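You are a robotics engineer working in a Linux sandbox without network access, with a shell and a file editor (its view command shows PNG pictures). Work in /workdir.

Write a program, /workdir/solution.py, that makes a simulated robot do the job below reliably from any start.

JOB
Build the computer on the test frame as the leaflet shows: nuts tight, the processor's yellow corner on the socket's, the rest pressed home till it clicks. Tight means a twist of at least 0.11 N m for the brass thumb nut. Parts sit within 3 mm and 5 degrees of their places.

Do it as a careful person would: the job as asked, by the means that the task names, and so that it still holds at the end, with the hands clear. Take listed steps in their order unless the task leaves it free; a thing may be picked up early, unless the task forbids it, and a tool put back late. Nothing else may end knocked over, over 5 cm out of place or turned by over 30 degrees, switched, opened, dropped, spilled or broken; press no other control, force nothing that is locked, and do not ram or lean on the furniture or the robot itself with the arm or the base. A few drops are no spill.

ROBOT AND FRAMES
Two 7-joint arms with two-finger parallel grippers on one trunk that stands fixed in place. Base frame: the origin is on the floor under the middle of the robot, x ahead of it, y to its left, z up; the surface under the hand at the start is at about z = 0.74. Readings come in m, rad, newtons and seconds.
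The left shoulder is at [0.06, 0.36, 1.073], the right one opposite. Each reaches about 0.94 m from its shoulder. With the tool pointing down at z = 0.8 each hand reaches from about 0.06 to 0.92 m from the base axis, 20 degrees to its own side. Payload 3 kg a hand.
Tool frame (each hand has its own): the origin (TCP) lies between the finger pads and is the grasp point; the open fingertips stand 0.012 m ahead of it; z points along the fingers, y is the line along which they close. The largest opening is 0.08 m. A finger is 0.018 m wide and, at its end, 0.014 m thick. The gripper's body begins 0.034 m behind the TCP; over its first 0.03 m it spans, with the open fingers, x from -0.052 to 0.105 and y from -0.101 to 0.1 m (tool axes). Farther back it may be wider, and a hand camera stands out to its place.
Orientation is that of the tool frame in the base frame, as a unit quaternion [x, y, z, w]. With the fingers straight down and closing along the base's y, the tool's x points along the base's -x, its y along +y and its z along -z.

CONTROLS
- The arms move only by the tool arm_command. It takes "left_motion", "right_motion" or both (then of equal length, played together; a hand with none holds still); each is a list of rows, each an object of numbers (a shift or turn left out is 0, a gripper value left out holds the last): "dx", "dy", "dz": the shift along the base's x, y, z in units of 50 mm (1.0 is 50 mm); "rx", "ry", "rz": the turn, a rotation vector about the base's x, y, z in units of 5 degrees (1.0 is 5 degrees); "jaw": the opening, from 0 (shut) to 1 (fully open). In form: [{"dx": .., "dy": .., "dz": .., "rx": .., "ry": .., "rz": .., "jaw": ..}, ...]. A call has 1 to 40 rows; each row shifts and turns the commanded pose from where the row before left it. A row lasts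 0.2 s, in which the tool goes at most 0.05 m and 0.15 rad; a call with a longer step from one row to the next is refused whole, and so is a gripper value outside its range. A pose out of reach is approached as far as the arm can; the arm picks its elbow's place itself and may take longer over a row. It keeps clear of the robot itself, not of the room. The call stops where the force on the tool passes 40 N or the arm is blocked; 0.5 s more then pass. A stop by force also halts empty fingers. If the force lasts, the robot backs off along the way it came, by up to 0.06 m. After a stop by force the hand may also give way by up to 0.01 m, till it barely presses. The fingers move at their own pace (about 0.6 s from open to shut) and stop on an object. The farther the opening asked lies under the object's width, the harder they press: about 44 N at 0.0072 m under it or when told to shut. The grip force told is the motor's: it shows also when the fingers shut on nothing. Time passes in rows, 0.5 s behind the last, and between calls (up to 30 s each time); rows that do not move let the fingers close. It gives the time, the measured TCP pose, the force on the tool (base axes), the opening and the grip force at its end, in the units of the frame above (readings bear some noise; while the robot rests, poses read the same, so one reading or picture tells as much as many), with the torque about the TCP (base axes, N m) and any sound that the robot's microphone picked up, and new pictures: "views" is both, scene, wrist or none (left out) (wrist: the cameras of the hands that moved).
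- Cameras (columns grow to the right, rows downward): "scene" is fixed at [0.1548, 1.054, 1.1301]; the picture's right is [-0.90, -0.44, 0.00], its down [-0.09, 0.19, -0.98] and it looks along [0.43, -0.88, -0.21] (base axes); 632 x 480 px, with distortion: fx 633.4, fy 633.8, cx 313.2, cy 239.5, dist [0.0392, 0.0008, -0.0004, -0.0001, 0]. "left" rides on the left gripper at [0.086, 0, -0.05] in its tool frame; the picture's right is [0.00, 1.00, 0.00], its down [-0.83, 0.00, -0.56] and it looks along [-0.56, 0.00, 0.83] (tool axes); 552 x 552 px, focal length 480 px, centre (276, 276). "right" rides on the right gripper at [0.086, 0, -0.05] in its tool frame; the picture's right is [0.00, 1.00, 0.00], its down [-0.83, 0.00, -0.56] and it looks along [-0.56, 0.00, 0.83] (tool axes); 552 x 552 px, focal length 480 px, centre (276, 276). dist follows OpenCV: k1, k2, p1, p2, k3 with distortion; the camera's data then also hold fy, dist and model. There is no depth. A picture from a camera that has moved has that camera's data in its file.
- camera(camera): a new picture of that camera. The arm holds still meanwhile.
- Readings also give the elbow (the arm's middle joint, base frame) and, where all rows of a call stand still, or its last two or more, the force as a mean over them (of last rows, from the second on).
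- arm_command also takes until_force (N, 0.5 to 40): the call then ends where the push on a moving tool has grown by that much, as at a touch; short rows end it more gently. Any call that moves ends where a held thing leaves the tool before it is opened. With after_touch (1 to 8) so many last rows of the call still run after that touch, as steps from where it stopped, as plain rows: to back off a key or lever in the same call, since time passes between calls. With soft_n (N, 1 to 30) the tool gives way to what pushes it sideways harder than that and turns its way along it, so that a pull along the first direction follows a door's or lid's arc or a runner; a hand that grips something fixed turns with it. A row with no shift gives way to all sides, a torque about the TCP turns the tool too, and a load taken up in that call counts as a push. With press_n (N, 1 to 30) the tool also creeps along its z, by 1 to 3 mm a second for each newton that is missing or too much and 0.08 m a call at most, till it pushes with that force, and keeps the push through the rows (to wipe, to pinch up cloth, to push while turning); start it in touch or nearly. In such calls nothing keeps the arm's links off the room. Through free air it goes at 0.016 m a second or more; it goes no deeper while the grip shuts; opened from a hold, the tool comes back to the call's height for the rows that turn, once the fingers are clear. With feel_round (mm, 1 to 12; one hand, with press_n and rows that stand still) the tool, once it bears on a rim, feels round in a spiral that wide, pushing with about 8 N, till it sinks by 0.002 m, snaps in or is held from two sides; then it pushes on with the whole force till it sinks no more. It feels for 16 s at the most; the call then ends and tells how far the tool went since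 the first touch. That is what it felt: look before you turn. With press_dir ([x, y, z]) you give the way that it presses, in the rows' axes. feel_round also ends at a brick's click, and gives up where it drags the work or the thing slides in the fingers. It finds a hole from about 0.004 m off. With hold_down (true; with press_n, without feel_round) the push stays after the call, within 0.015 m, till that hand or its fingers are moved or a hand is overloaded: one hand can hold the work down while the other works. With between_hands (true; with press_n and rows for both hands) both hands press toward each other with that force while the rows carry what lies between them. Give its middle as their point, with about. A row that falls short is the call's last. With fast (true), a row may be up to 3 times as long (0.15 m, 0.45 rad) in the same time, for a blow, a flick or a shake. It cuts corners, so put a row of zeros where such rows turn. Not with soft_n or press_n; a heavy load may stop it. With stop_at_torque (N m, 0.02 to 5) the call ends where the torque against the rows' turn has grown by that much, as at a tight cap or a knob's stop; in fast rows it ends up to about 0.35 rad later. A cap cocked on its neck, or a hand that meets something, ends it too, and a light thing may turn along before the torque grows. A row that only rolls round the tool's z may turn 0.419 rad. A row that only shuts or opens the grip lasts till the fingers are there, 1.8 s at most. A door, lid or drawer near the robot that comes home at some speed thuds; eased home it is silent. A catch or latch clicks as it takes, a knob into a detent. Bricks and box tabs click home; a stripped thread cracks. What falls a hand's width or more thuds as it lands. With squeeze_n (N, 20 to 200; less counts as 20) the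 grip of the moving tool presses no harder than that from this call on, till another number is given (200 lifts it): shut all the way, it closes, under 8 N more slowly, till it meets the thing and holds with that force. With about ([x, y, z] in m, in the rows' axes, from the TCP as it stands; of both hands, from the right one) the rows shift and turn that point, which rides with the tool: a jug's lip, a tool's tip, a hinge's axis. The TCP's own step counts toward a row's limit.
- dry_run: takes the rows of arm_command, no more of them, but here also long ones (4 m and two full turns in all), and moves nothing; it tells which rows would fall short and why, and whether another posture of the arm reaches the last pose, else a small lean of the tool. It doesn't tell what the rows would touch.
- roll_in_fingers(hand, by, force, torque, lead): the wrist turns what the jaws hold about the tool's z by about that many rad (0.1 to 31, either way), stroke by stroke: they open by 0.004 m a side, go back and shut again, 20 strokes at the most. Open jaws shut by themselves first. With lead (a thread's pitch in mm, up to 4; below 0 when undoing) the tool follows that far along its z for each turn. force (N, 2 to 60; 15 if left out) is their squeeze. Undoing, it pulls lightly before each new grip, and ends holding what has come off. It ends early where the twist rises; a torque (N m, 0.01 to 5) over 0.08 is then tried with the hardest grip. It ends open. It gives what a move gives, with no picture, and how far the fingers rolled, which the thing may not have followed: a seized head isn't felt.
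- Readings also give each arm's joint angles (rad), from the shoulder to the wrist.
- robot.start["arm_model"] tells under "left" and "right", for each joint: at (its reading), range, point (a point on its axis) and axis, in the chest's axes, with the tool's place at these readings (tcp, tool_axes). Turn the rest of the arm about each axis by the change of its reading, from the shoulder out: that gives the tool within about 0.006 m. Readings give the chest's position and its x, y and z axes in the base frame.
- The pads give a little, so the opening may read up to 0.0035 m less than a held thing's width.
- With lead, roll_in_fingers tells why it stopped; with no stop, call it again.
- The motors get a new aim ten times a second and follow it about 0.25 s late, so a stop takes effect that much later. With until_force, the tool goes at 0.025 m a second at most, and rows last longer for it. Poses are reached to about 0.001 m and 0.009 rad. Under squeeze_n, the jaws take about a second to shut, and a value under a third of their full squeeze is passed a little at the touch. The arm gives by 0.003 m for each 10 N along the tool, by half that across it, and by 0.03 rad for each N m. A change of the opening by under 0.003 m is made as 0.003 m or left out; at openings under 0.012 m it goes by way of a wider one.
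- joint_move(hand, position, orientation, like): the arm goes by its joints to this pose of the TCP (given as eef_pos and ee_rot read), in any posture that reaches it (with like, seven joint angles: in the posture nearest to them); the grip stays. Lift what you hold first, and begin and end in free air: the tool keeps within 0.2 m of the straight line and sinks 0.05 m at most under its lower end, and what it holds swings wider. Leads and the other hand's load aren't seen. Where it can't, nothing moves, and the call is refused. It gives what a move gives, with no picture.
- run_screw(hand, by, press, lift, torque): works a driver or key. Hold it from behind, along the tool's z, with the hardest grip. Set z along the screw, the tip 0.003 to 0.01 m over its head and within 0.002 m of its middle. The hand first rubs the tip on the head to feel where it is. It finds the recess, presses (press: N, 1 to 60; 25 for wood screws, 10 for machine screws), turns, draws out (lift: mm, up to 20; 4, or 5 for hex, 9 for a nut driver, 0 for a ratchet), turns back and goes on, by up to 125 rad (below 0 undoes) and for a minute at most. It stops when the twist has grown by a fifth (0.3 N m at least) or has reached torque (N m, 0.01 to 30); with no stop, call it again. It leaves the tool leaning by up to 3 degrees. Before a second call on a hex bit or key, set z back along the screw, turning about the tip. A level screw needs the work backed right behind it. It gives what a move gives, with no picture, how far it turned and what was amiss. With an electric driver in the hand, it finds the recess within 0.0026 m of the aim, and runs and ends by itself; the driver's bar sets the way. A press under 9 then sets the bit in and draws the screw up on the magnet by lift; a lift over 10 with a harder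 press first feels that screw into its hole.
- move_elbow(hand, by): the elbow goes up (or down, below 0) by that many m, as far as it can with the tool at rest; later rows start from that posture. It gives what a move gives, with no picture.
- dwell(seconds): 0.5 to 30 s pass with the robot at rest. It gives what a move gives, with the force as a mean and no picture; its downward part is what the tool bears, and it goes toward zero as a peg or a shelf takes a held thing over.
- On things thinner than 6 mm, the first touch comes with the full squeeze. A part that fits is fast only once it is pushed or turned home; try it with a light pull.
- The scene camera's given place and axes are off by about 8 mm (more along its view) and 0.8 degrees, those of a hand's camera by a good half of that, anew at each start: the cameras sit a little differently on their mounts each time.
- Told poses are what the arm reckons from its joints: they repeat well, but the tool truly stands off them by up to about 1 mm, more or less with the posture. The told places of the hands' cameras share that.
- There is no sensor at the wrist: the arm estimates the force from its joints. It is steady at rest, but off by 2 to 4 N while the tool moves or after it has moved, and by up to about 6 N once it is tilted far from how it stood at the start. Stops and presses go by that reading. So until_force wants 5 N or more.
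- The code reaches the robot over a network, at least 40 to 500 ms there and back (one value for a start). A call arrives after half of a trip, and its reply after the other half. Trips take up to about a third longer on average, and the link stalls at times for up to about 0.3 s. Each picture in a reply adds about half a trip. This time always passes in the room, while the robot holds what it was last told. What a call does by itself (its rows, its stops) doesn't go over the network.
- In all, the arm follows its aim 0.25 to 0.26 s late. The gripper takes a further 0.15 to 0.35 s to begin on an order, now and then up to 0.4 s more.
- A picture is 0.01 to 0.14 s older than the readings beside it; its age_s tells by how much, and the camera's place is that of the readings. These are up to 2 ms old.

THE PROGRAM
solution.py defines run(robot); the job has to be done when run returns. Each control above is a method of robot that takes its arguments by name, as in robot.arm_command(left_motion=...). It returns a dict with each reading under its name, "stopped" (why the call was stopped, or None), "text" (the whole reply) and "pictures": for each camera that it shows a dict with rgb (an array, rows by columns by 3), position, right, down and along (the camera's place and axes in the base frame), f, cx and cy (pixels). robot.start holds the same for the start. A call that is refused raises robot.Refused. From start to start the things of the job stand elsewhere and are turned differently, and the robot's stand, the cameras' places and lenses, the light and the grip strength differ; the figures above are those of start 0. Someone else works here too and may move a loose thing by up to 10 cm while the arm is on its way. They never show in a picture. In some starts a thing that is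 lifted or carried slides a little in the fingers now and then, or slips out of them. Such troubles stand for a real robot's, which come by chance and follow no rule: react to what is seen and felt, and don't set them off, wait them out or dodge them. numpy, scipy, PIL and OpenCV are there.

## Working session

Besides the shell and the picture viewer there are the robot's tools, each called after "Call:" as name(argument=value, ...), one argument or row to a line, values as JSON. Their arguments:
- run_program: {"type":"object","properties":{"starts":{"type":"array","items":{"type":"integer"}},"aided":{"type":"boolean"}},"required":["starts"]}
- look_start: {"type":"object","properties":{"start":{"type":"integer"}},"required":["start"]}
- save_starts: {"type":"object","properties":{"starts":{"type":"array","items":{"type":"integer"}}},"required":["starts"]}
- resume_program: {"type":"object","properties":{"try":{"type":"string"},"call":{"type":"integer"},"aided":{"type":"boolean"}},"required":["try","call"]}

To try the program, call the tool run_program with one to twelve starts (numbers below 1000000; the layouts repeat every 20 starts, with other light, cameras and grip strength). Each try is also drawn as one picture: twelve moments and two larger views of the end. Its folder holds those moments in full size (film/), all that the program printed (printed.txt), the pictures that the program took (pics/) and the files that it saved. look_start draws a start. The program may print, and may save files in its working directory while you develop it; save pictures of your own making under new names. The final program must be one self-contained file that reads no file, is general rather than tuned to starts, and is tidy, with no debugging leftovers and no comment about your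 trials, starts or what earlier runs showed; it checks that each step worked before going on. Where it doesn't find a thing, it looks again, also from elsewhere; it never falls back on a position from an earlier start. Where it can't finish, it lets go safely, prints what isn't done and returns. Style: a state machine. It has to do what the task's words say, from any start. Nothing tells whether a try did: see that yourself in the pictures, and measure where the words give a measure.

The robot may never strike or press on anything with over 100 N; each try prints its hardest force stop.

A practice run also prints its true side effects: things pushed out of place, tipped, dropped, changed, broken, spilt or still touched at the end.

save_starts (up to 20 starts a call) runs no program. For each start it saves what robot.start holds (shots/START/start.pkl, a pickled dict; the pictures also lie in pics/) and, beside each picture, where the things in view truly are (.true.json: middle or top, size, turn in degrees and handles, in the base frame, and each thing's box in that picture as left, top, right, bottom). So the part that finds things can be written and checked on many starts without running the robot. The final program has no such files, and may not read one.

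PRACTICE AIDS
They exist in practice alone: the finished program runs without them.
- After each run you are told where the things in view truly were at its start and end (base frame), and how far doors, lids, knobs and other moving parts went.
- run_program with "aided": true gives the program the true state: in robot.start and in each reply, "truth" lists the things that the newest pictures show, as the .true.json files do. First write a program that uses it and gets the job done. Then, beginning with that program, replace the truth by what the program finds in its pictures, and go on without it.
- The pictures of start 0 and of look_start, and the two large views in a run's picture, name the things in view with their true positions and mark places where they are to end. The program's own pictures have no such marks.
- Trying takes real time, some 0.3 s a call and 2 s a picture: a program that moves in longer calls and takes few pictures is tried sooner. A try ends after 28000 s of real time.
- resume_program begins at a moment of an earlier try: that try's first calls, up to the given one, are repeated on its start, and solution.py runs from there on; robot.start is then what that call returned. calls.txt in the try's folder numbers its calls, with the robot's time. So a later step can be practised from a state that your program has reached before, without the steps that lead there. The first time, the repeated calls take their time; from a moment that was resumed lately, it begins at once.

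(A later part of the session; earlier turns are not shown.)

```bash
cd /workdir && cat src/40_motion.py src/50_bench.py
```

```text
# ---------------------------------------------------------------- arms

WRIST_TRAVEL = 152.0
ARM_LENGTH, WRIST_OFFSET, HAND_LENGTH = 0.712, 0.088, 0.2104
FOLDED, CRAMPED = 0.26, 0.31    # from shoulder to wrist: the least, and where the elbow has to swing in


class Arm:
    """One arm, moved to absolute poses, with what it holds."""

    def __init__(self, robot, side):
        self.robot, self.side = robot, side
        self.sign = 1 if side == "left" else -1
        self.shoulder = np.array(robot.start["arm_model"][side]["point"][0]) + robot.start["chest position"]
        self.clicked = self.calibrated = self.jammed = False
        self.load = self.hold = self.grip = self.likeness = None
        self.note(robot.start)
        self.aim, self.mount = self.pose, Mount(self.picture, self.pose)

    def note(self, reply):
        side = self.side
        self.pose = pose(reply[side + "_eef_pos"], Rotation.from_quat(reply[side + "_ee_rot"]).as_matrix())
        self.force, self.opening = np.array(reply[side + "_force"]), reply[side + "_grip_width"]
        self.joints, self.elbow = np.array(reply[side + "_joint angles"]), np.array(reply[side + "_elbow"])
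        self.text, self.stopped, self.picture = reply["text"], reply["stopped"], reply["pictures"].get(side)
        for sound in re.findall(r"snap|pop", " ".join(re.findall(r"heard:.*", self.text))):
            self.clicked = sound == "snap"
        if self.load:
            self.load.pose = self.pose @ self.grip

    def azimuth(self, tool):
        return heading(tool[:3, 3] - self.shoulder)

    def wrist(self, tool):
        """The yaw of a tool pose, counted from the middle of the wrist's travel."""
        return wrap(tool_yaw(tool) - self.azimuth(tool) + 45 * self.sign)

    def stretch(self, tool):
        """The share of the arm's length that a tool pose needs."""
        x, y, z = self.span(tool) @ tool[:3, :3]
        return np.hypot(np.hypot(x, y) - WRIST_OFFSET, z) / ARM_LENGTH

    def span(self, tool):
        """The way from the shoulder to the wrist."""
        return tool[:3, 3] - HAND_LENGTH * tool[:3, 2] - self.shoulder

    def cramped(self, tool):
        return np.linalg.norm(self.span(tool)[:2]) < CRAMPED

    def reaches(self, tool):
        x, y, _ = (0.27 * UP - 0.65 * self.span(tool)) @ tool[:3, :3]
        rolls = [self.wrist(tool), self.wrist(tool) - 60 * self.sign * self.cramped(tool), wrap(heading([x, y]) + 45 * self.sign)]
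        return np.linalg.norm(self.span(tool)) >= FOLDED and self.stretch(tool) < 1 and np.abs(rolls).max() < WRIST_TRAVEL

    def unfolded(self, tool):
        """The tool pose, moved out from the shoulder if the arm cannot fold up so far."""
        span = self.span(tool)
        scale = np.sqrt(max(FOLDED ** 2 - span[2] ** 2, 0)) / np.linalg.norm(span[:2])
        return shifted(tool, span * [1, 1, 0] * max(scale - 1, 0))

    def holds(self, width):
        return -4.5 * MM < self.opening - width < 2 * MM and self.opening > width / 3

    def play(self, path, jaw=None, **options):
        """Runs rows through these poses. False if the call ended early."""
        steps = []
        for start, goal in zip([self.aim] + path, path):
            twist = difference(goal, start)
            count = int(np.linalg.norm(twist[:3]) / 0.049) + 1
            row = dict(zip(("dx", "dy", "dz", "rx", "ry", "rz"), (twist / spread(50, 50, 50, 5, 5, 5) / count).tolist()))
            if jaw is not None:
                row["jaw"] = float(np.clip(jaw / FULL_OPENING, 0, 1))
            steps += [(row, nudged(start, twist * (k + 1) / count)) for k in range(count)]
        for first in range(0, len(steps), 40):
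            rows, places = zip(*steps[first:first + 40])
            self.note(self.robot.arm_command(**{self.side + "_motion": list(rows)}, **options))
            self.aim, self.jammed = places[-1], "out of reach" in self.text
            if self.stopped or self.jammed:
                self.aim = self.pose
                return False
        if "press_n" in options:
            self.aim = self.pose
        elif np.linalg.norm(self.force) < 5 and not options:
            self.aim = shifted(self.aim, (self.pose[:3, 3] - self.aim[:3, 3]) / 2)
        return True

    def path(self, start, goals, step=0.04):
        """Straight ways through the goals, turning the way round that the wrist allows."""
        way = []
        for goal in goals:
            yaw = self.wrist(goal) - self.wrist(start) + wrap(self.azimuth(goal) - self.azimuth(start))
            rest = Rotation.from_matrix(turn("z", -yaw) @ goal[:3, :3] @ start[:3, :3].T).as_rotvec()
            shift = goal[:3, 3] - start[:3, 3]
            count = int(max(np.linalg.norm(shift) / step, (abs(np.radians(yaw)) + np.linalg.norm(rest)) / 0.14)) + 1
            way += [pose(start[:3, 3] + shift * s, turn("z", yaw * s) @ spin(rest * s) @ start[:3, :3])
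                    for s in np.arange(1, count + 1) / count] + [goal]
            start = goal
        return [self.unfolded(place) for place in way]

    def move(self, *goals, step=0.04, **options):
        if not self.play(self.path(self.aim, goals, step), **options):
            raise Trouble(f"the {self.side} hand was stopped on its way")

    def settle(self, goal, points=np.zeros((1, 3)), within=0.7 * MM):
        """Corrects the tool's pose till the points (in its frame) are where the goal has them."""
        goal = self.unfolded(goal)
        for _ in range(8):
            if np.linalg.norm((apply(goal, points) - apply(self.pose, points))[:, :2], axis=1).max() < within:
                break
            self.move(goal)

    def set_jaws(self, opening):
        self.play([self.aim], jaw=opening)

    def press(self, force, rows=12, **options):
        """Creeps down till the hand bears on something with that force."""
        self.play([self.aim] * rows, press_n=force, press_dir=[0, 0, -1], **options)

    def roll(self, angle, torque):
        """One stroke on a thumb nut: how far the fingers rolled, and whether they met the torque."""
        self.note(self.robot.roll_in_fingers(hand=self.side, by=angle, force=15, torque=torque, lead=THREAD_LEAD))
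        self.aim = self.pose
        rolled = re.search(r"fingers rolled: (-?[\d.]+)", self.text)
        return float(rolled[1]) if rolled else 0.0, "rose to the torque" in self.text

    def roll_to(self, goal):
        """Rolls the open hand round its own axis, then makes up the rest of the way."""
        angle = np.radians(self.wrist(self.aim) - self.wrist(goal))
        shares = np.linspace(0, 1, int(abs(angle) / 0.4) + 2)[1:]
        if not self.play([self.aim @ pose(rotation=spin(UP * angle * share)) for share in shares] + [goal, goal]):
            raise Trouble(f"the {self.side} hand was stopped on its way")

    def swing(self, goal):
        """Goes by the joints to a tool pose that points down, into the arm's plain posture, if it can."""
        pan, roll = np.radians([-self.sign * self.azimuth(goal), self.sign * self.wrist(goal) - 45])
        like = np.array([pan - 0.3, self.joints[1], 0.3, self.joints[3], 0.2, 0.8, roll])
        with suppress(self.robot.Refused):
            self.note(self.robot.joint_move(hand=self.side, position=goal[:3, 3].tolist(), like=like.tolist(),
                                            orientation=Rotation.from_matrix(goal[:3, :3]).as_quat().tolist()))
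            self.aim, self.jammed = self.pose, False

    def untwist(self, roomy):
        """Brings the upper arm back to its plain posture, or without room for that just the elbow back up."""
        if self.cramped(self.pose) or tilt(self.pose) < 130:
            return
        aside = turn("z", heading(self.span(self.pose)))[:, 1]
        if roomy and not -0.3 < self.joints[2] < 0.8:
            self.swing(self.aim)
        elif abs((self.elbow - self.shoulder) @ aside) > 0.15:
            self.note(self.robot.move_elbow(hand=self.side, by=0.3))

    def look(self):
        self.note(self.robot.arm_command(**{self.side + "_motion": [{}]}, views="wrist"))
        return View(self.picture, self.pose, self.mount, self.opening)

    def viewpoint(self, target, distance, rotation, above=0.0):
        """The tool pose from which a point shows in the picture's middle, or so many degrees above it."""
        ray = self.mount.told[:3, :3] @ turn("x", above)[:, 2]
        return pose(target - rotation @ (self.mount.told[:3, 3] + distance * ray), rotation)


# ---------------------------------------------------------------- the bench

TABLE_HEIGHT = 0.74
TABLE = Shape([box(500, 0, 3000, 3000, -50, 0)])
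UNEXPLORED = Shape([box(500, 0, 3000, 3000, -50, 290)])
TRAVEL_GAP = 12 * MM
ELBOW_ROOM = 0.38

Option = namedtuple("Option", "cost arm hold opening place")
NO_OPTION = Option(np.inf, None, None, None, None)
Plan = namedtuple("Plan", "pick meeting seating", defaults=[NO_OPTION] * 2)


def cheapest(options):
    return min(options, key=lambda option: option.cost, default=NO_OPTION)


def feasible(options):
    return sorted((option for option in options if option.cost < np.inf), key=lambda option: option.cost)


class Bench:
    """What is known to be on the table, and how the hands get about among it."""

    def __init__(self, robot):
        self.arms = [Arm(robot, side) for side in ("left", "right")]
        self.table, self.ground = TABLE_HEIGHT, UNEXPLORED
        self.things = []
        self.chance, self.whim = np.random.default_rng(0), 0.0

    def other(self, arm):
        return self.arms[arm is self.arms[0]]

    def all(self, kind):
        return [thing for thing in self.things if thing.kind is kind]

    def sure(self, kind):
        return [thing for thing in self.all(kind) if thing.score >= SURE]

    def forget(self, thing):
        self.things = [other for other in self.things if other is not thing]

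    def without(self, thing, *instead):
        """The bench as it would be with a thing gone or replaced."""
        bench = copy(self)
        bench.things = [other for other in self.things if other is not thing] + list(instead)
        return bench

    def around(self, arm, *without):
        """Everything but this arm's hand, its load and the things named."""
        other = self.other(arm)
        return [Body(hand_shape(other.opening), other.pose)] + [thing for thing in self.things if thing not in (arm.load, *without)]

    def fixed(self, *without):
        """The table and what is on it, but for the things named."""
        return [Body(self.ground, pose(UP * self.table))] + [thing for thing in self.things if thing not in without]

    def room(self, arm, tool, opening=None):
        """The least gap round the hand and its load at a tool pose."""
        moving = [(hand_shape(max(arm.opening, opening or 0)).solids, tool)]
        if arm.load:
            moving.append((arm.load.shape.solids, tool @ arm.grip))
        bodies = self.around(arm)[:1] + self.fixed(arm.load)
        return min(gaps(*solids, body).min() for body in bodies for solids in moving)

    # ------------------------------------------------------------ choosing holds

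    def option(self, arm, hold, place, part, giver=()):
        """The best opening for the fingers round the part if it stands at place, and how awkward that is."""
        tool = place @ hold.pose
        if tool[2, 2] > -0.7 or not arm.reaches(tool):
            return NO_OPTION
        widest = hand_shape(FULL_OPENING).solids
        bodies = [body for body in [*self.fixed(part), *giver] if gaps(widest, tool, body, UP * 0.06).min() < 0.04]
        cost = hold.cost + 0.1 * (arm.wrist(tool) / WRIST_TRAVEL) ** 4 + 0.3 * arm.stretch(tool) ** 12
        across, unseen = -arm.sign * tool[1, 3] - 0.15, apply(inverse(hold.pose), part.shape.points)[:, 0].max() - 0.07
        cost += 0.2 * arm.cramped(tool) + 3 * max(across, 0) + 10 * max(unseen, 0) + self.whim * self.chance.random()
        options = []
        for margin in np.array([6, 4, 2.5, 1.6]) * MM:
            opening = min(hold.width + 2 * margin, FULL_OPENING)
            room = [gaps(hand_shape(opening).solids, tool, body, way_out(tool) * 0.06) for body in bodies]
            options.append(Option(cost + crowding(np.concatenate(room + [[margin, margin]])), arm, hold, opening, place))
        return cheapest(options)

    def seating(self, held, part, seat):
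        """The best of the part's like turns on its seat, sooner the one that it has."""
        options = []
        for k in range(part.kind.turns):
            option = self.option(held.arm, held.hold, seat @ offset(yaw=360 * k / part.kind.turns), part)
            if option.cost < np.inf:
                options.append(option._replace(cost=option.cost + abs(difference(option.place, held.place)[5]) / 15))
        return cheapest(options)

    def direct(self, pick, part, seat):
        return Plan(pick, seating=self.seating(pick, part, seat))

    def relayed(self, pick, part, seat):
        """The plan in which the part, held from its side, is shown about upright to the other hand."""
        giver, taker, options = pick.arm, self.other(pick.arm), []
        rise = 90 - tilt(pick.hold.pose)
        if rise < -25:
            return Plan(pick)
        rotation = turn("z", -90 * giver.sign) @ turn("y", max(rise - 15, 0)) @ turn("z", -heading(pick.hold.pose[:3, 2]))
        for shift in product((-0.04, -0.1), (0.0, 0.08, 0.16, -0.08), (0.2, 0.25)):
            place = pose(seat[:3, 3] * [1, 1, 0] + UP * self.table + shift, rotation)
            hand = Body(hand_shape(pick.hold.width), place @ pick.hold.pose)
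            if giver.reaches(hand.pose) and giver.stretch(hand.pose) < 0.95:
                if all(gaps(hand.shape.solids, hand.pose, body).min() > 0.025 for body in self.fixed(part)):
                    options += [self.option(taker, hold, place, part, [hand]) for hold in part.kind.holds]
            if cheapest(options).cost < 1 + pick.hold.cost:
                break
        for meeting in feasible(options)[:8]:
            seating = self.seating(meeting, part, seat)
            if seating.cost < np.inf:
                return Plan(pick, meeting, seating._replace(cost=meeting.cost + seating.cost))
        return Plan(pick)

    def picks(self, part, holds):
        return feasible([self.option(arm, hold, part.pose, part) for arm in self.arms for hold in holds])

    def plan(self, part, seat):
        """How best to pick the part up and get it onto its seat without laying it down; None if there is no such way."""
        def ways():
            yield self.direct, part.kind.holds
            yield self.relayed, part.kind.holds
            yield self.relayed, part.kind.giving_holds * int(tilt(part.pose) > 30)

        for planner, holds in ways():
            plans = (planner(pick, part, seat) for pick in self.picks(part, holds))
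            plans = list(islice((plan for plan in plans if plan.seating.arm), 10))
            if plans:
                return min(plans, key=lambda plan: plan.pick.cost + plan.seating.cost)
        return None

    def lifting(self, part):
        """The plan just to pick the part up, however it lies; None if no hand can get at it."""
        kind = part.kind
        picks = self.picks(part, kind.holds) or self.picks(part, kind.any_holds) or self.picks(part, kind.skew_holds)
        return Plan(picks[0]) if picks else None

    def clearing(self, part, seat):
        """What to take elsewhere, and how, to get to a plan: a thing in the way, else the part itself, else what is next to it."""
        loose = [thing for thing in self.things if thing.kind in PARTS and thing is not part and thing.score]
        near = [thing for thing in loose if thing.kind not in SLOTTED or tilt(thing.pose) > 30]
        near = sorted(near, key=lambda thing: gaps(part.shape.solids, part.pose, thing).min())[:3]
        blockers = [thing for thing in near if self.without(thing).plan(part, seat)]
        for thing in blockers + [part] + near:
            if plan := self.lifting(thing):
                return thing, plan
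        raise Trouble(f"no hand can get at the {part.kind.name}")

    def free_place(self, arm, part, seat):
        """A roomy place in a tray for the held part to lie flat: if may be, one from which it can get to the seat."""
        options, bodies, held = [], self.fixed(part), part.pose[:3, :3]
        for tray, yaw, askew in product(self.all(BOARD_TRAY) + self.all(PARTS_TRAY), (0, 90, -90), (False, True)):
            rest = resting(part.shape, turn("z", yaw) @ (held if askew else squared(held)))
            for x, y in product(np.arange(-90, 91, 30), np.arange(-110, 111, 27.5)):
                place = shifted(rest, (tray.pose @ offset(x, y))[:3, 3])
                room = [gaps(part.shape.solids, raised(place, 2 * MM), body, UP * 0.1) for body in bodies]
                cost = crowding(np.concatenate(room) / 5) + max(either.stretch(place @ arm.hold.pose) for either in self.arms) ** 8
                if cost < np.inf:
                    option = self.option(arm, arm.hold, place, part)
                    options.append(option._replace(cost=option.cost + cost + abs(yaw) / 900 + 10 * askew))
        for option in feasible(options)[:30] * (seat is not None):
            laid = Thing(part.kind, option.place)
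            if self.without(part, laid).plan(laid, seat):
                return option
        return cheapest(options)

    # ------------------------------------------------------------ getting about

    def carry(self, arm, goal, opening=None):
        """Takes the hand, with what it holds, up, across and down to the goal, as low as is safe."""
        start = arm.aim
        low, high = sorted((start[2, 3], goal[2, 3]))
        for height, detour in product([*high + np.arange(0, 0.36, 0.01), *np.arange(high, low, -0.03)[1:], low], (0.0, 0.12)):
            up, over = raised(start, max(height - start[2, 3], 0)), raised(goal, height - goal[2, 3])
            across = [shifted(up, [-detour, 0, 0]), shifted(over, [-detour, 0, 0])] * (detour > 0) + [over]
            if all(arm.stretch(p) < 1 and self.room(arm, p, opening) > TRAVEL_GAP for p in [up] + arm.path(up, across)):
                if opening is not None and height > start[2, 3]:
                    arm.move(up)
                    up = arm.aim
                arm.move(up, *across, goal, jaw=opening)
                return arm.untwist(not arm.load and self.room(arm, goal) > 0.07)
        raise Trouble(f"there is no free way for the {arm.side} hand")

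    def above(self, arm, tool, opening=None):
        """The tool pose, or the nearest above it with room all round."""
        for height in np.arange(0, 0.2, 0.005):
            if self.room(arm, raised(tool, height), opening) > TRAVEL_GAP:
                return raised(tool, height)
        raise Trouble(f"there is no room for the {arm.side} hand")

    def berth(self, arm, beside, height=0.24):
        """Where the hand waits, off to its own side of a place."""
        spot = [np.clip(beside[0], 0.42, 0.5), beside[1] + (ELBOW_ROOM + 0.04) * arm.sign, self.table + height]
        return self.above(arm, pose(spot, facing(0)))

    def park(self, arm, beside):
        """Takes the hand off to its own side of a place, unless it is there."""
        if (arm.pose[1, 3] - beside[1]) * arm.sign < ELBOW_ROOM:
            self.carry(arm, self.berth(arm, beside))

    def straighten(self, arm):
        """Gets an arm that points sideways, or is bent to a joint's end, up and back into its plain posture."""
        beside = max(self.other(arm).pose[:3, 3], np.zeros(3), key=lambda spot: spot[1] * arm.sign)
        arm.play(arm.path(arm.aim, [raised(arm.aim, max(self.table + 0.24 - arm.aim[2, 3], 0))]))
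        if arm.pose[2, 3] > self.table + 0.17:
            arm.swing(self.berth(arm, beside, 0.3))

    def make_way(self, arm, target):
        """Gets the other hand, if it is empty, out of this one's way to the target."""
        if not self.other(arm).load:
            self.park(self.other(arm), target)

    def travel(self, arm, tool, opening=None):
        """Takes the hand to the tool pose, or as near above it as there is room; close to the shoulder, from farther out."""
        self.make_way(arm, tool[:3, 3])
        if arm.cramped(tool) and not arm.load and (arm.joints[2] < -0.3 or not arm.cramped(arm.pose) and apart(tool, arm.pose) > 0.15):
            porch = np.r_[arm.shoulder[:2], self.table + 0.22] + turn("z", arm.azimuth(tool))[:, 0] * (CRAMPED + 0.07)
            self.carry(arm, self.above(arm, pose(porch, facing(tool_yaw(tool))), opening), opening)
        self.carry(arm, self.above(arm, tool, opening), opening)

    def vantage(self, arm, target, distance, yaw=0.0, lean=34.0):
        """The free pose in easy reach, most like the one asked for, from which the camera looks at the target."""
        self.make_way(arm, target)
        turns = product((0, 30, -30, 60, -60, 90, -90, 135, -135, 180), (0, -12, -24, -36, -48), (1, 0.85, 1.2))
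        for swing, tip, scale in sorted(turns, key=lambda t: abs(t[0]) / 60 - t[1] / 12 + 8 * abs(t[2] - 1)):
            tool = arm.viewpoint(target, distance * scale, facing(yaw + swing, lean + tip))
            if arm.reaches(tool) and 0.31 < arm.stretch(tool) < 0.97 and self.room(arm, tool, FULL_OPENING) > 2 * TRAVEL_GAP:
                return tool
        return None
```

```bash
cd /workdir && sed -n 1,290p src/60_job.py
```

```text
# ---------------------------------------------------------------- the job

ATTEMPTS = 10
SURVEY_SPOTS = [(0.48, 0.25), (0.48, -0.05), (0.48, -0.38), (0.72, 0.0), (0.7, 0.3), (0.7, -0.35), (0.4, 0.55), (0.4, -0.62)]
CALIBRATION_VIEWS = [(0.0, 0, 30, 0.28), (0.06, 0, 0, 0.25), (-0.06, 0, 0, 0.25), (0.0, 60, 10, 0.22),
                     (0.0, 0, 0, 0.17), (0.0, -55, 10, 0.22), (0.0, -110, 15, 0.25)]
RING = [(0, 0.16, 0), (0, -0.16, 0), (-0.14, 0, 0), (0.14, 0, 0)]
RUN_TORQUE, SNUG_TORQUE = 0.14, 0.2
PUSH_LIMIT = 34.0


class Job:
    """The state machine: each state is a method that returns the next state."""

    def __init__(self, robot):
        self.robot, self.bench = robot, Bench(robot)
        self.todo = [(kind, seat) for kind in PARTS for seat in kind.seats]
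        self.base = self.part = self.arm = self.plan = self.on_base = self.origin = self.last_seen = None
        self.attempts, self.fast, self.base_views = 0, False, []
        self.failed = None
        self.upset = set()

    def run(self):
        state = State.SURVEY
        while state is not State.END:
            try:
                state = getattr(self, state.name.lower())()
            except (Trouble, self.robot.Refused) as trouble:
                print(f"Trouble in {state.name.lower()}: {trouble}.")
                self.failed = state
                self.attempts += 1
                state = State.END if state is State.FINISH else State.RECOVER if self.attempts <= ATTEMPTS + 2 else State.FINISH
        self.report()

    @property
    def seat(self):
        return self.base.pose @ self.todo[0][1]

    # ------------------------------------------------------------ looking

    def wanted(self, kind):
        """How many loose things of that kind there are."""
        return sum(kind is other for other, _ in self.todo) or int(kind in FURNITURE)

    def take_stock(self, view, arm, kinds):
        """Follows the known things in a picture, and seeks those that are gone and the doubtful ones of these kinds."""
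        bench, kinds = self.bench, list(kinds)
        for thing in bench.things:
            others = bench.around(arm, thing)
            if view.sees(thing.points, others).mean() > 0.7 and not follow(thing, view, others):
                kinds.append(thing.kind)
                self.upset.add(thing.kind)
        for kind in dict.fromkeys(kinds):
            others = bench.around(arm, *[thing for thing in bench.things if thing.score < SURE or thing.kind is kind and kind not in PARTS])
            if self.base and kind is self.base.kind:
                for found in likeliest(detect(kind, view, bench.table, others), lambda kind: 1):
                    self.base.pose, self.base.score = found.pose, found.score
            elif kind in FURNITURE or len(bench.sure(kind)) < self.wanted(kind):
                certain = [thing for thing in bench.things if thing is self.base or thing.kind in FURNITURE and kind in PARTS]
                bench.things = likeliest(bench.things + detect(kind, view, bench.table, others), self.wanted, certain)

    def overlook(self, target, distance, kinds, lean=34.0, arm=None):
        """Takes stock of a spot with the hand that is nearer to it, and tells which that was."""
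        bench = self.bench
        for arm in [arm] if arm else sorted(bench.arms, key=lambda arm: np.linalg.norm(arm.shoulder - target)):
            tool = bench.vantage(arm, target, distance, lean=lean)
            if tool is not None:
                bench.travel(arm, tool, FULL_OPENING)
                self.take_stock(arm.look(), arm, kinds)
                return arm
        return None

    def look_round(self, arm, target, distance):
        """Pictures of a spot from three sides."""
        views = []
        for yaw, lean in ((0, 28), (20, 8), (-20, 8)):
            tool = self.bench.vantage(arm, target, distance, yaw, lean)
            if tool is not None:
                self.bench.travel(arm, tool, FULL_OPENING)
                views.append(arm.look())
        return views

    def seek(self, kind, spot):
        """The part if it is near that spot: at a glance while nothing has upset its kind, else by a hunt."""
        bench = self.bench
        arm = self.overlook(spot, 0.32, [kind])
        near = sorted((thing for thing in bench.all(kind) if apart(thing.pose, pose(spot)) < 0.17), key=lambda thing: apart(thing.pose, pose(spot)))
        sure = [thing for thing in near if thing.score >= SURE]
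        if sure and (kind is BOARD or kind not in self.upset):
            return sure[0]
        if arm is None or kind is BOARD and not arm.calibrated:
            return None
        if not arm.calibrated:
            self.calibrate(arm)
        return self.hunt(arm, kind, spot, near)

    def hunt(self, arm, kind, spot, hunches):
        """Looks round a spot for a part that may lie anyhow and on anything, then closely at the likeliest finds."""
        bench, far = self.bench, self.look_round(arm, spot, 0.3)
        built_in = [Thing(kind, self.base.pose @ seat) for seat in kind.seats[:-self.wanted(kind)]]
        others = bench.around(arm, *hunches) + built_in
        finds = track_down(kind, far, bench.table, bench.table + np.array([3, 27, 60]) * MM, 0.15, others, hunches, 3) if far else []
        finds.sort(key=lambda find: 0.5 * apart(find.pose, pose(spot)) - find.score)
        for _ in range(3):
            if not finds or finds[0].score < LIKELY:
                break
            find = finds[0]
            alike = [other for other in finds if np.linalg.norm(other.middle - find.middle) < 0.03]
            finds = [other for other in finds if other not in alike]
            bench.things.append(find)
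            views = self.look_round(arm, find.middle, 0.13 + 1.2 * find.radius)
            bench.forget(find)
            part = track_down(kind, views + far, bench.table, [find.foot + 3 * MM], 0.03 + 1.5 * find.radius, others, alike)[0]
            if part.score >= FOUND:
                part.score = max(part.score, SURE)
                bench.things = likeliest(bench.things, self.wanted, [part] + [thing for thing in bench.things if thing.kind is not kind])
                return part
        return None

    def find_base(self):
        """Looks for the frame, with all that is on it, till it shows again."""
        for spot in [self.base.pose[:2, 3], *SURVEY_SPOTS]:
            if not self.base.score:
                self.overlook(np.r_[spot, self.bench.table], 0.42, [self.base.kind])
        if not self.base.score:
            raise Trouble("the test frame is not to be found")

    def calibrate(self, arm):
        """Learns how the hand's camera sits from pictures of the mainboard."""
        bench = self.bench
        board = self.base if self.base.kind is not FRAME else bench.all(BOARD)[0]
        views = []
        for aside, yaw, lean, distance in CALIBRATION_VIEWS:
            tool = bench.vantage(arm, board.pose[:3, 3] + [0, aside, 0], distance, yaw * arm.sign, lean)
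            if tool is not None:
                bench.travel(arm, tool, FULL_OPENING)
                views.append(arm.look())
        if not calibrate(board, views):
            board.score = 0.0
            raise Trouble("the mainboard is not where it was")
        arm.calibrated = True
        for leaflet in bench.all(LEAFLET) * (not bench.other(arm).calibrated):
            self.overlook(leaflet.middle, 0.5, [], lean=0, arm=arm)

    def measure_base(self, arm, tool):
        """Measures the frame or board from two sides, with the hand turned as at the tool pose."""
        bench, yaw, self.base_views = self.bench, tool_yaw(tool), []
        bare = self.base.kind is FRAME
        middle = self.base.pose[:3, 3] if bare else (self.base.pose[:3, 3] + self.seat[:3, 3]) / 2
        for aside in (-0.05, 0.05):
            place = bench.vantage(arm, middle + turn("z", yaw)[:, 1] * aside, 0.27 if bare else 0.22, yaw, lean=12)
            if place is not None:
                bench.travel(arm, place, FULL_OPENING)
                self.base_views.append(arm.look())
        self.locate_base(arm, self.base_views, level(14, 3), level(2, 0.3) + sliding(UP, 5))

    def examine(self, arm, thing, tool, opening):
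        """Measures a thing from above and a little aside, then from where the hand comes down to the tool pose."""
        bench = self.bench
        over = arm.viewpoint(thing.middle, 0.11 + 1.2 * thing.radius, tool[:3, :3], max(20 - 450 * thing.radius, 0))
        bench.make_way(arm, tool[:3, 3])
        others = bench.around(arm, thing)

        def merit(place):
            seen = Sight(place, arm.mount, opening).sees(thing.points, [thing, *others]).mean()
            return arm.reaches(place), seen + 5 * min(bench.room(arm, place, opening), 2 * TRAVEL_GAP)

        bench.travel(arm, max((shifted(over, aside * tool[:3, 1]) for aside in (-0.045, 0.045)), key=merit), opening)
        views = [arm.look()]
        ray = thing.middle - views[0].eye[:3, 3]
        search(thing, views, level(7, 6) + sliding(ray, 4), spread(30, 30, 3, 0.2, 0.2, 30), others)
        if thing.support < RECOGNISED / 2:
            raise Trouble(f"the {thing.kind.name} is not where it was")
        bench.travel(arm, shifted(tool, way_out(tool) * 0.045), opening)
        views.append(arm.look())
        search(thing, views, sliding(ray, 12), UNTILTED, others)
        search(thing, views, level(5, 0.5), UNTILTED, others)
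        tilted = Body(thing.shape, thing.pose)
        adjust([tilted], views, [thing.kind.freedom], others, thing.pose[:3, :3], reaches=(6, 5, 4, 3, 2, 1.5, 1.5))
        if tilted.support > thing.support + 0.05:
            thing.pose, thing.support, thing.weakest = tilted.pose, tilted.support, tilted.weakest
        if thing.weakest < 0.7 * RECOGNISED:
            raise Trouble(f"the {thing.kind.name} is not where it was")
        return views

    def watch_load(self, arm):
        """Takes a picture, and notes it if the held part has slid in the fingers."""
        view, part = arm.look(), arm.load
        if not arm.holds(arm.hold.width):
            raise Trouble(f"the {part.kind.name} has slipped out")
        view.load = slid(Body(arm.likeness, part.pose), view)
        if view.load.support < RECOGNISED / 3:
            raise Trouble(f"the {part.kind.name} lies askew in the fingers")
        part.pose, arm.grip = view.load.pose, inverse(view.tool) @ view.load.pose
        return view

    def locate_base(self, arm, views, *searches):
        base, others = Body(self.base.shape, self.base.pose), self.bench.around(arm, self.base)
        for ranges in searches * bool(views):
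            search(base, views, ranges, STANDING, others)
        if base.support < RECOGNISED or base.weakest < RECOGNISED / 2:
            self.base.score = 0.0
            raise Trouble("the test frame is not where it was")
        self.base.pose = levelled(base.pose)

    # ------------------------------------------------------------ handling

    def grasp(self, option):
        """Closes the fingers on the part and works out how it sits in them."""
        arm, hold, part = option.arm, option.hold, self.part
        self.examine(arm, part, part.pose @ hold.pose, option.opening)
        tool = part.pose @ hold.pose
        arm.move(shifted(tool, way_out(tool) * 0.035))
        arm.settle(shifted(tool, way_out(tool) * 0.035))
        if arm.play(arm.path(arm.aim, [tool], 0.005), until_force=7):
            arm.settle(tool)
        elif np.linalg.norm(difference(tool, arm.pose)[:3]) > 2 * MM:
            raise Trouble(f"the fingers met something on their way to the {part.kind.name}")
        arm.set_jaws(0)
        view = arm.look()
        if not hold.square:
            hold = hold._replace(width=max(arm.opening, 2 * MM) + MM)
        if not arm.holds(hold.width):
            raise Trouble(f"the fingers did not get the {part.kind.name}")
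        felt = difference(inverse(view.tool) @ part.pose @ hold.pose, np.eye(4)) * [1, 0, 1, 0, 1, 0]
        seen = Body(part.shape, view.tool @ nudged(np.eye(4), felt) @ inverse(hold.pose))
        adjust([seen], [view], [CLAMPED], axes=view.tool[:3, :3])
        felt += difference(inverse(view.tool) @ seen.pose @ hold.pose, np.eye(4)) * [0, 1, 0, 1, 0, 1]
        arm.load, arm.hold, arm.grip = part, hold, nudged(np.eye(4), felt) @ inverse(hold.pose)
        part.pose = view.tool @ arm.grip
        arm.likeness, self.arm = view.likeness(part), arm

    def release(self, arm, opening, way=None):
        """Opens the fingers and draws them off."""
        arm.load = None
        arm.set_jaws(opening)
        way = way_out(arm.pose) if way is None else way
        arm.move(shifted(arm.aim, way * 0.035), step=0.01)

    def free_arc(self, arm, place, opening):
        """The highest yaw and the width (rad) of the widest arc through which the hand can roll."""
        yaws = arm.azimuth(place) - 45 * arm.sign + np.arange(-WRIST_TRAVEL + 7, WRIST_TRAVEL, 5)
        bodies = self.bench.fixed(self.part)
        runs, run = [], 0
        for yaw in yaws:
            tool = pose(place[:3, 3], facing(yaw))
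            room = [gaps(hand_shape(opening).solids, tool, b).min() - 7 * MM * (b in self.bench.all(LEAFLET)) for b in bodies]
            run = run + 1 if min(room) > 0.5 * MM else 0
            runs.append((min(run - 1, 44) * 5, -abs(arm.wrist(tool) - 110), yaw))
        width, _, yaw = max(runs)
        if width < 20:
            raise Trouble("there is no room to turn the nut")
        return yaw, np.radians(width)

    def onward(self):
        """What is to be done next with the part in the hand."""
        if self.arm is self.plan.seating.arm:
            return State.INSERT
        return State.HAND_OVER if self.plan.meeting.arm else State.SET_ASIDE

    # ------------------------------------------------------------ states

    def survey(self):
        """Finds the frame and the trays from high up, then the leaflet behind them and the parts in the trays."""
        bench = self.bench
        for spot in SURVEY_SPOTS:
            if not all(bench.sure(kind) for kind in (FRAME, *TRAYS)):
                self.overlook(np.r_[spot, bench.table], 0.5, (FRAME, *TRAYS), lean=20)
        if not bench.all(FRAME):
            raise Trouble("the test frame is not to be found")
        self.base = bench.all(FRAME)[0]
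        for aside in (0, 0.15, -0.15):
            if not bench.sure(LEAFLET):
                self.overlook(self.base.pose[:3, 3] + [0.27, aside, 0.13], 0.5, [LEAFLET], lean=0)
        for tray, kinds in ((PARTS_TRAY, PARTS[2:]), (BOARD_TRAY, PARTS[:2])):
            for thing in bench.all(tray):
                thing.score = 0.0
                self.overlook(thing.pose[:3, 3], 0.4, [tray, *kinds])
        bench.ground, self.upset = TABLE, set()
        return State.CHOOSE

    def choose(self):
        """Ticks off the step that is done and takes up the next."""
        bench = self.bench
        if self.part:
            kind, seat = self.todo.pop(0)
            print(f"Fitted: {kind.name}.")
            bench.forget(self.part)
```

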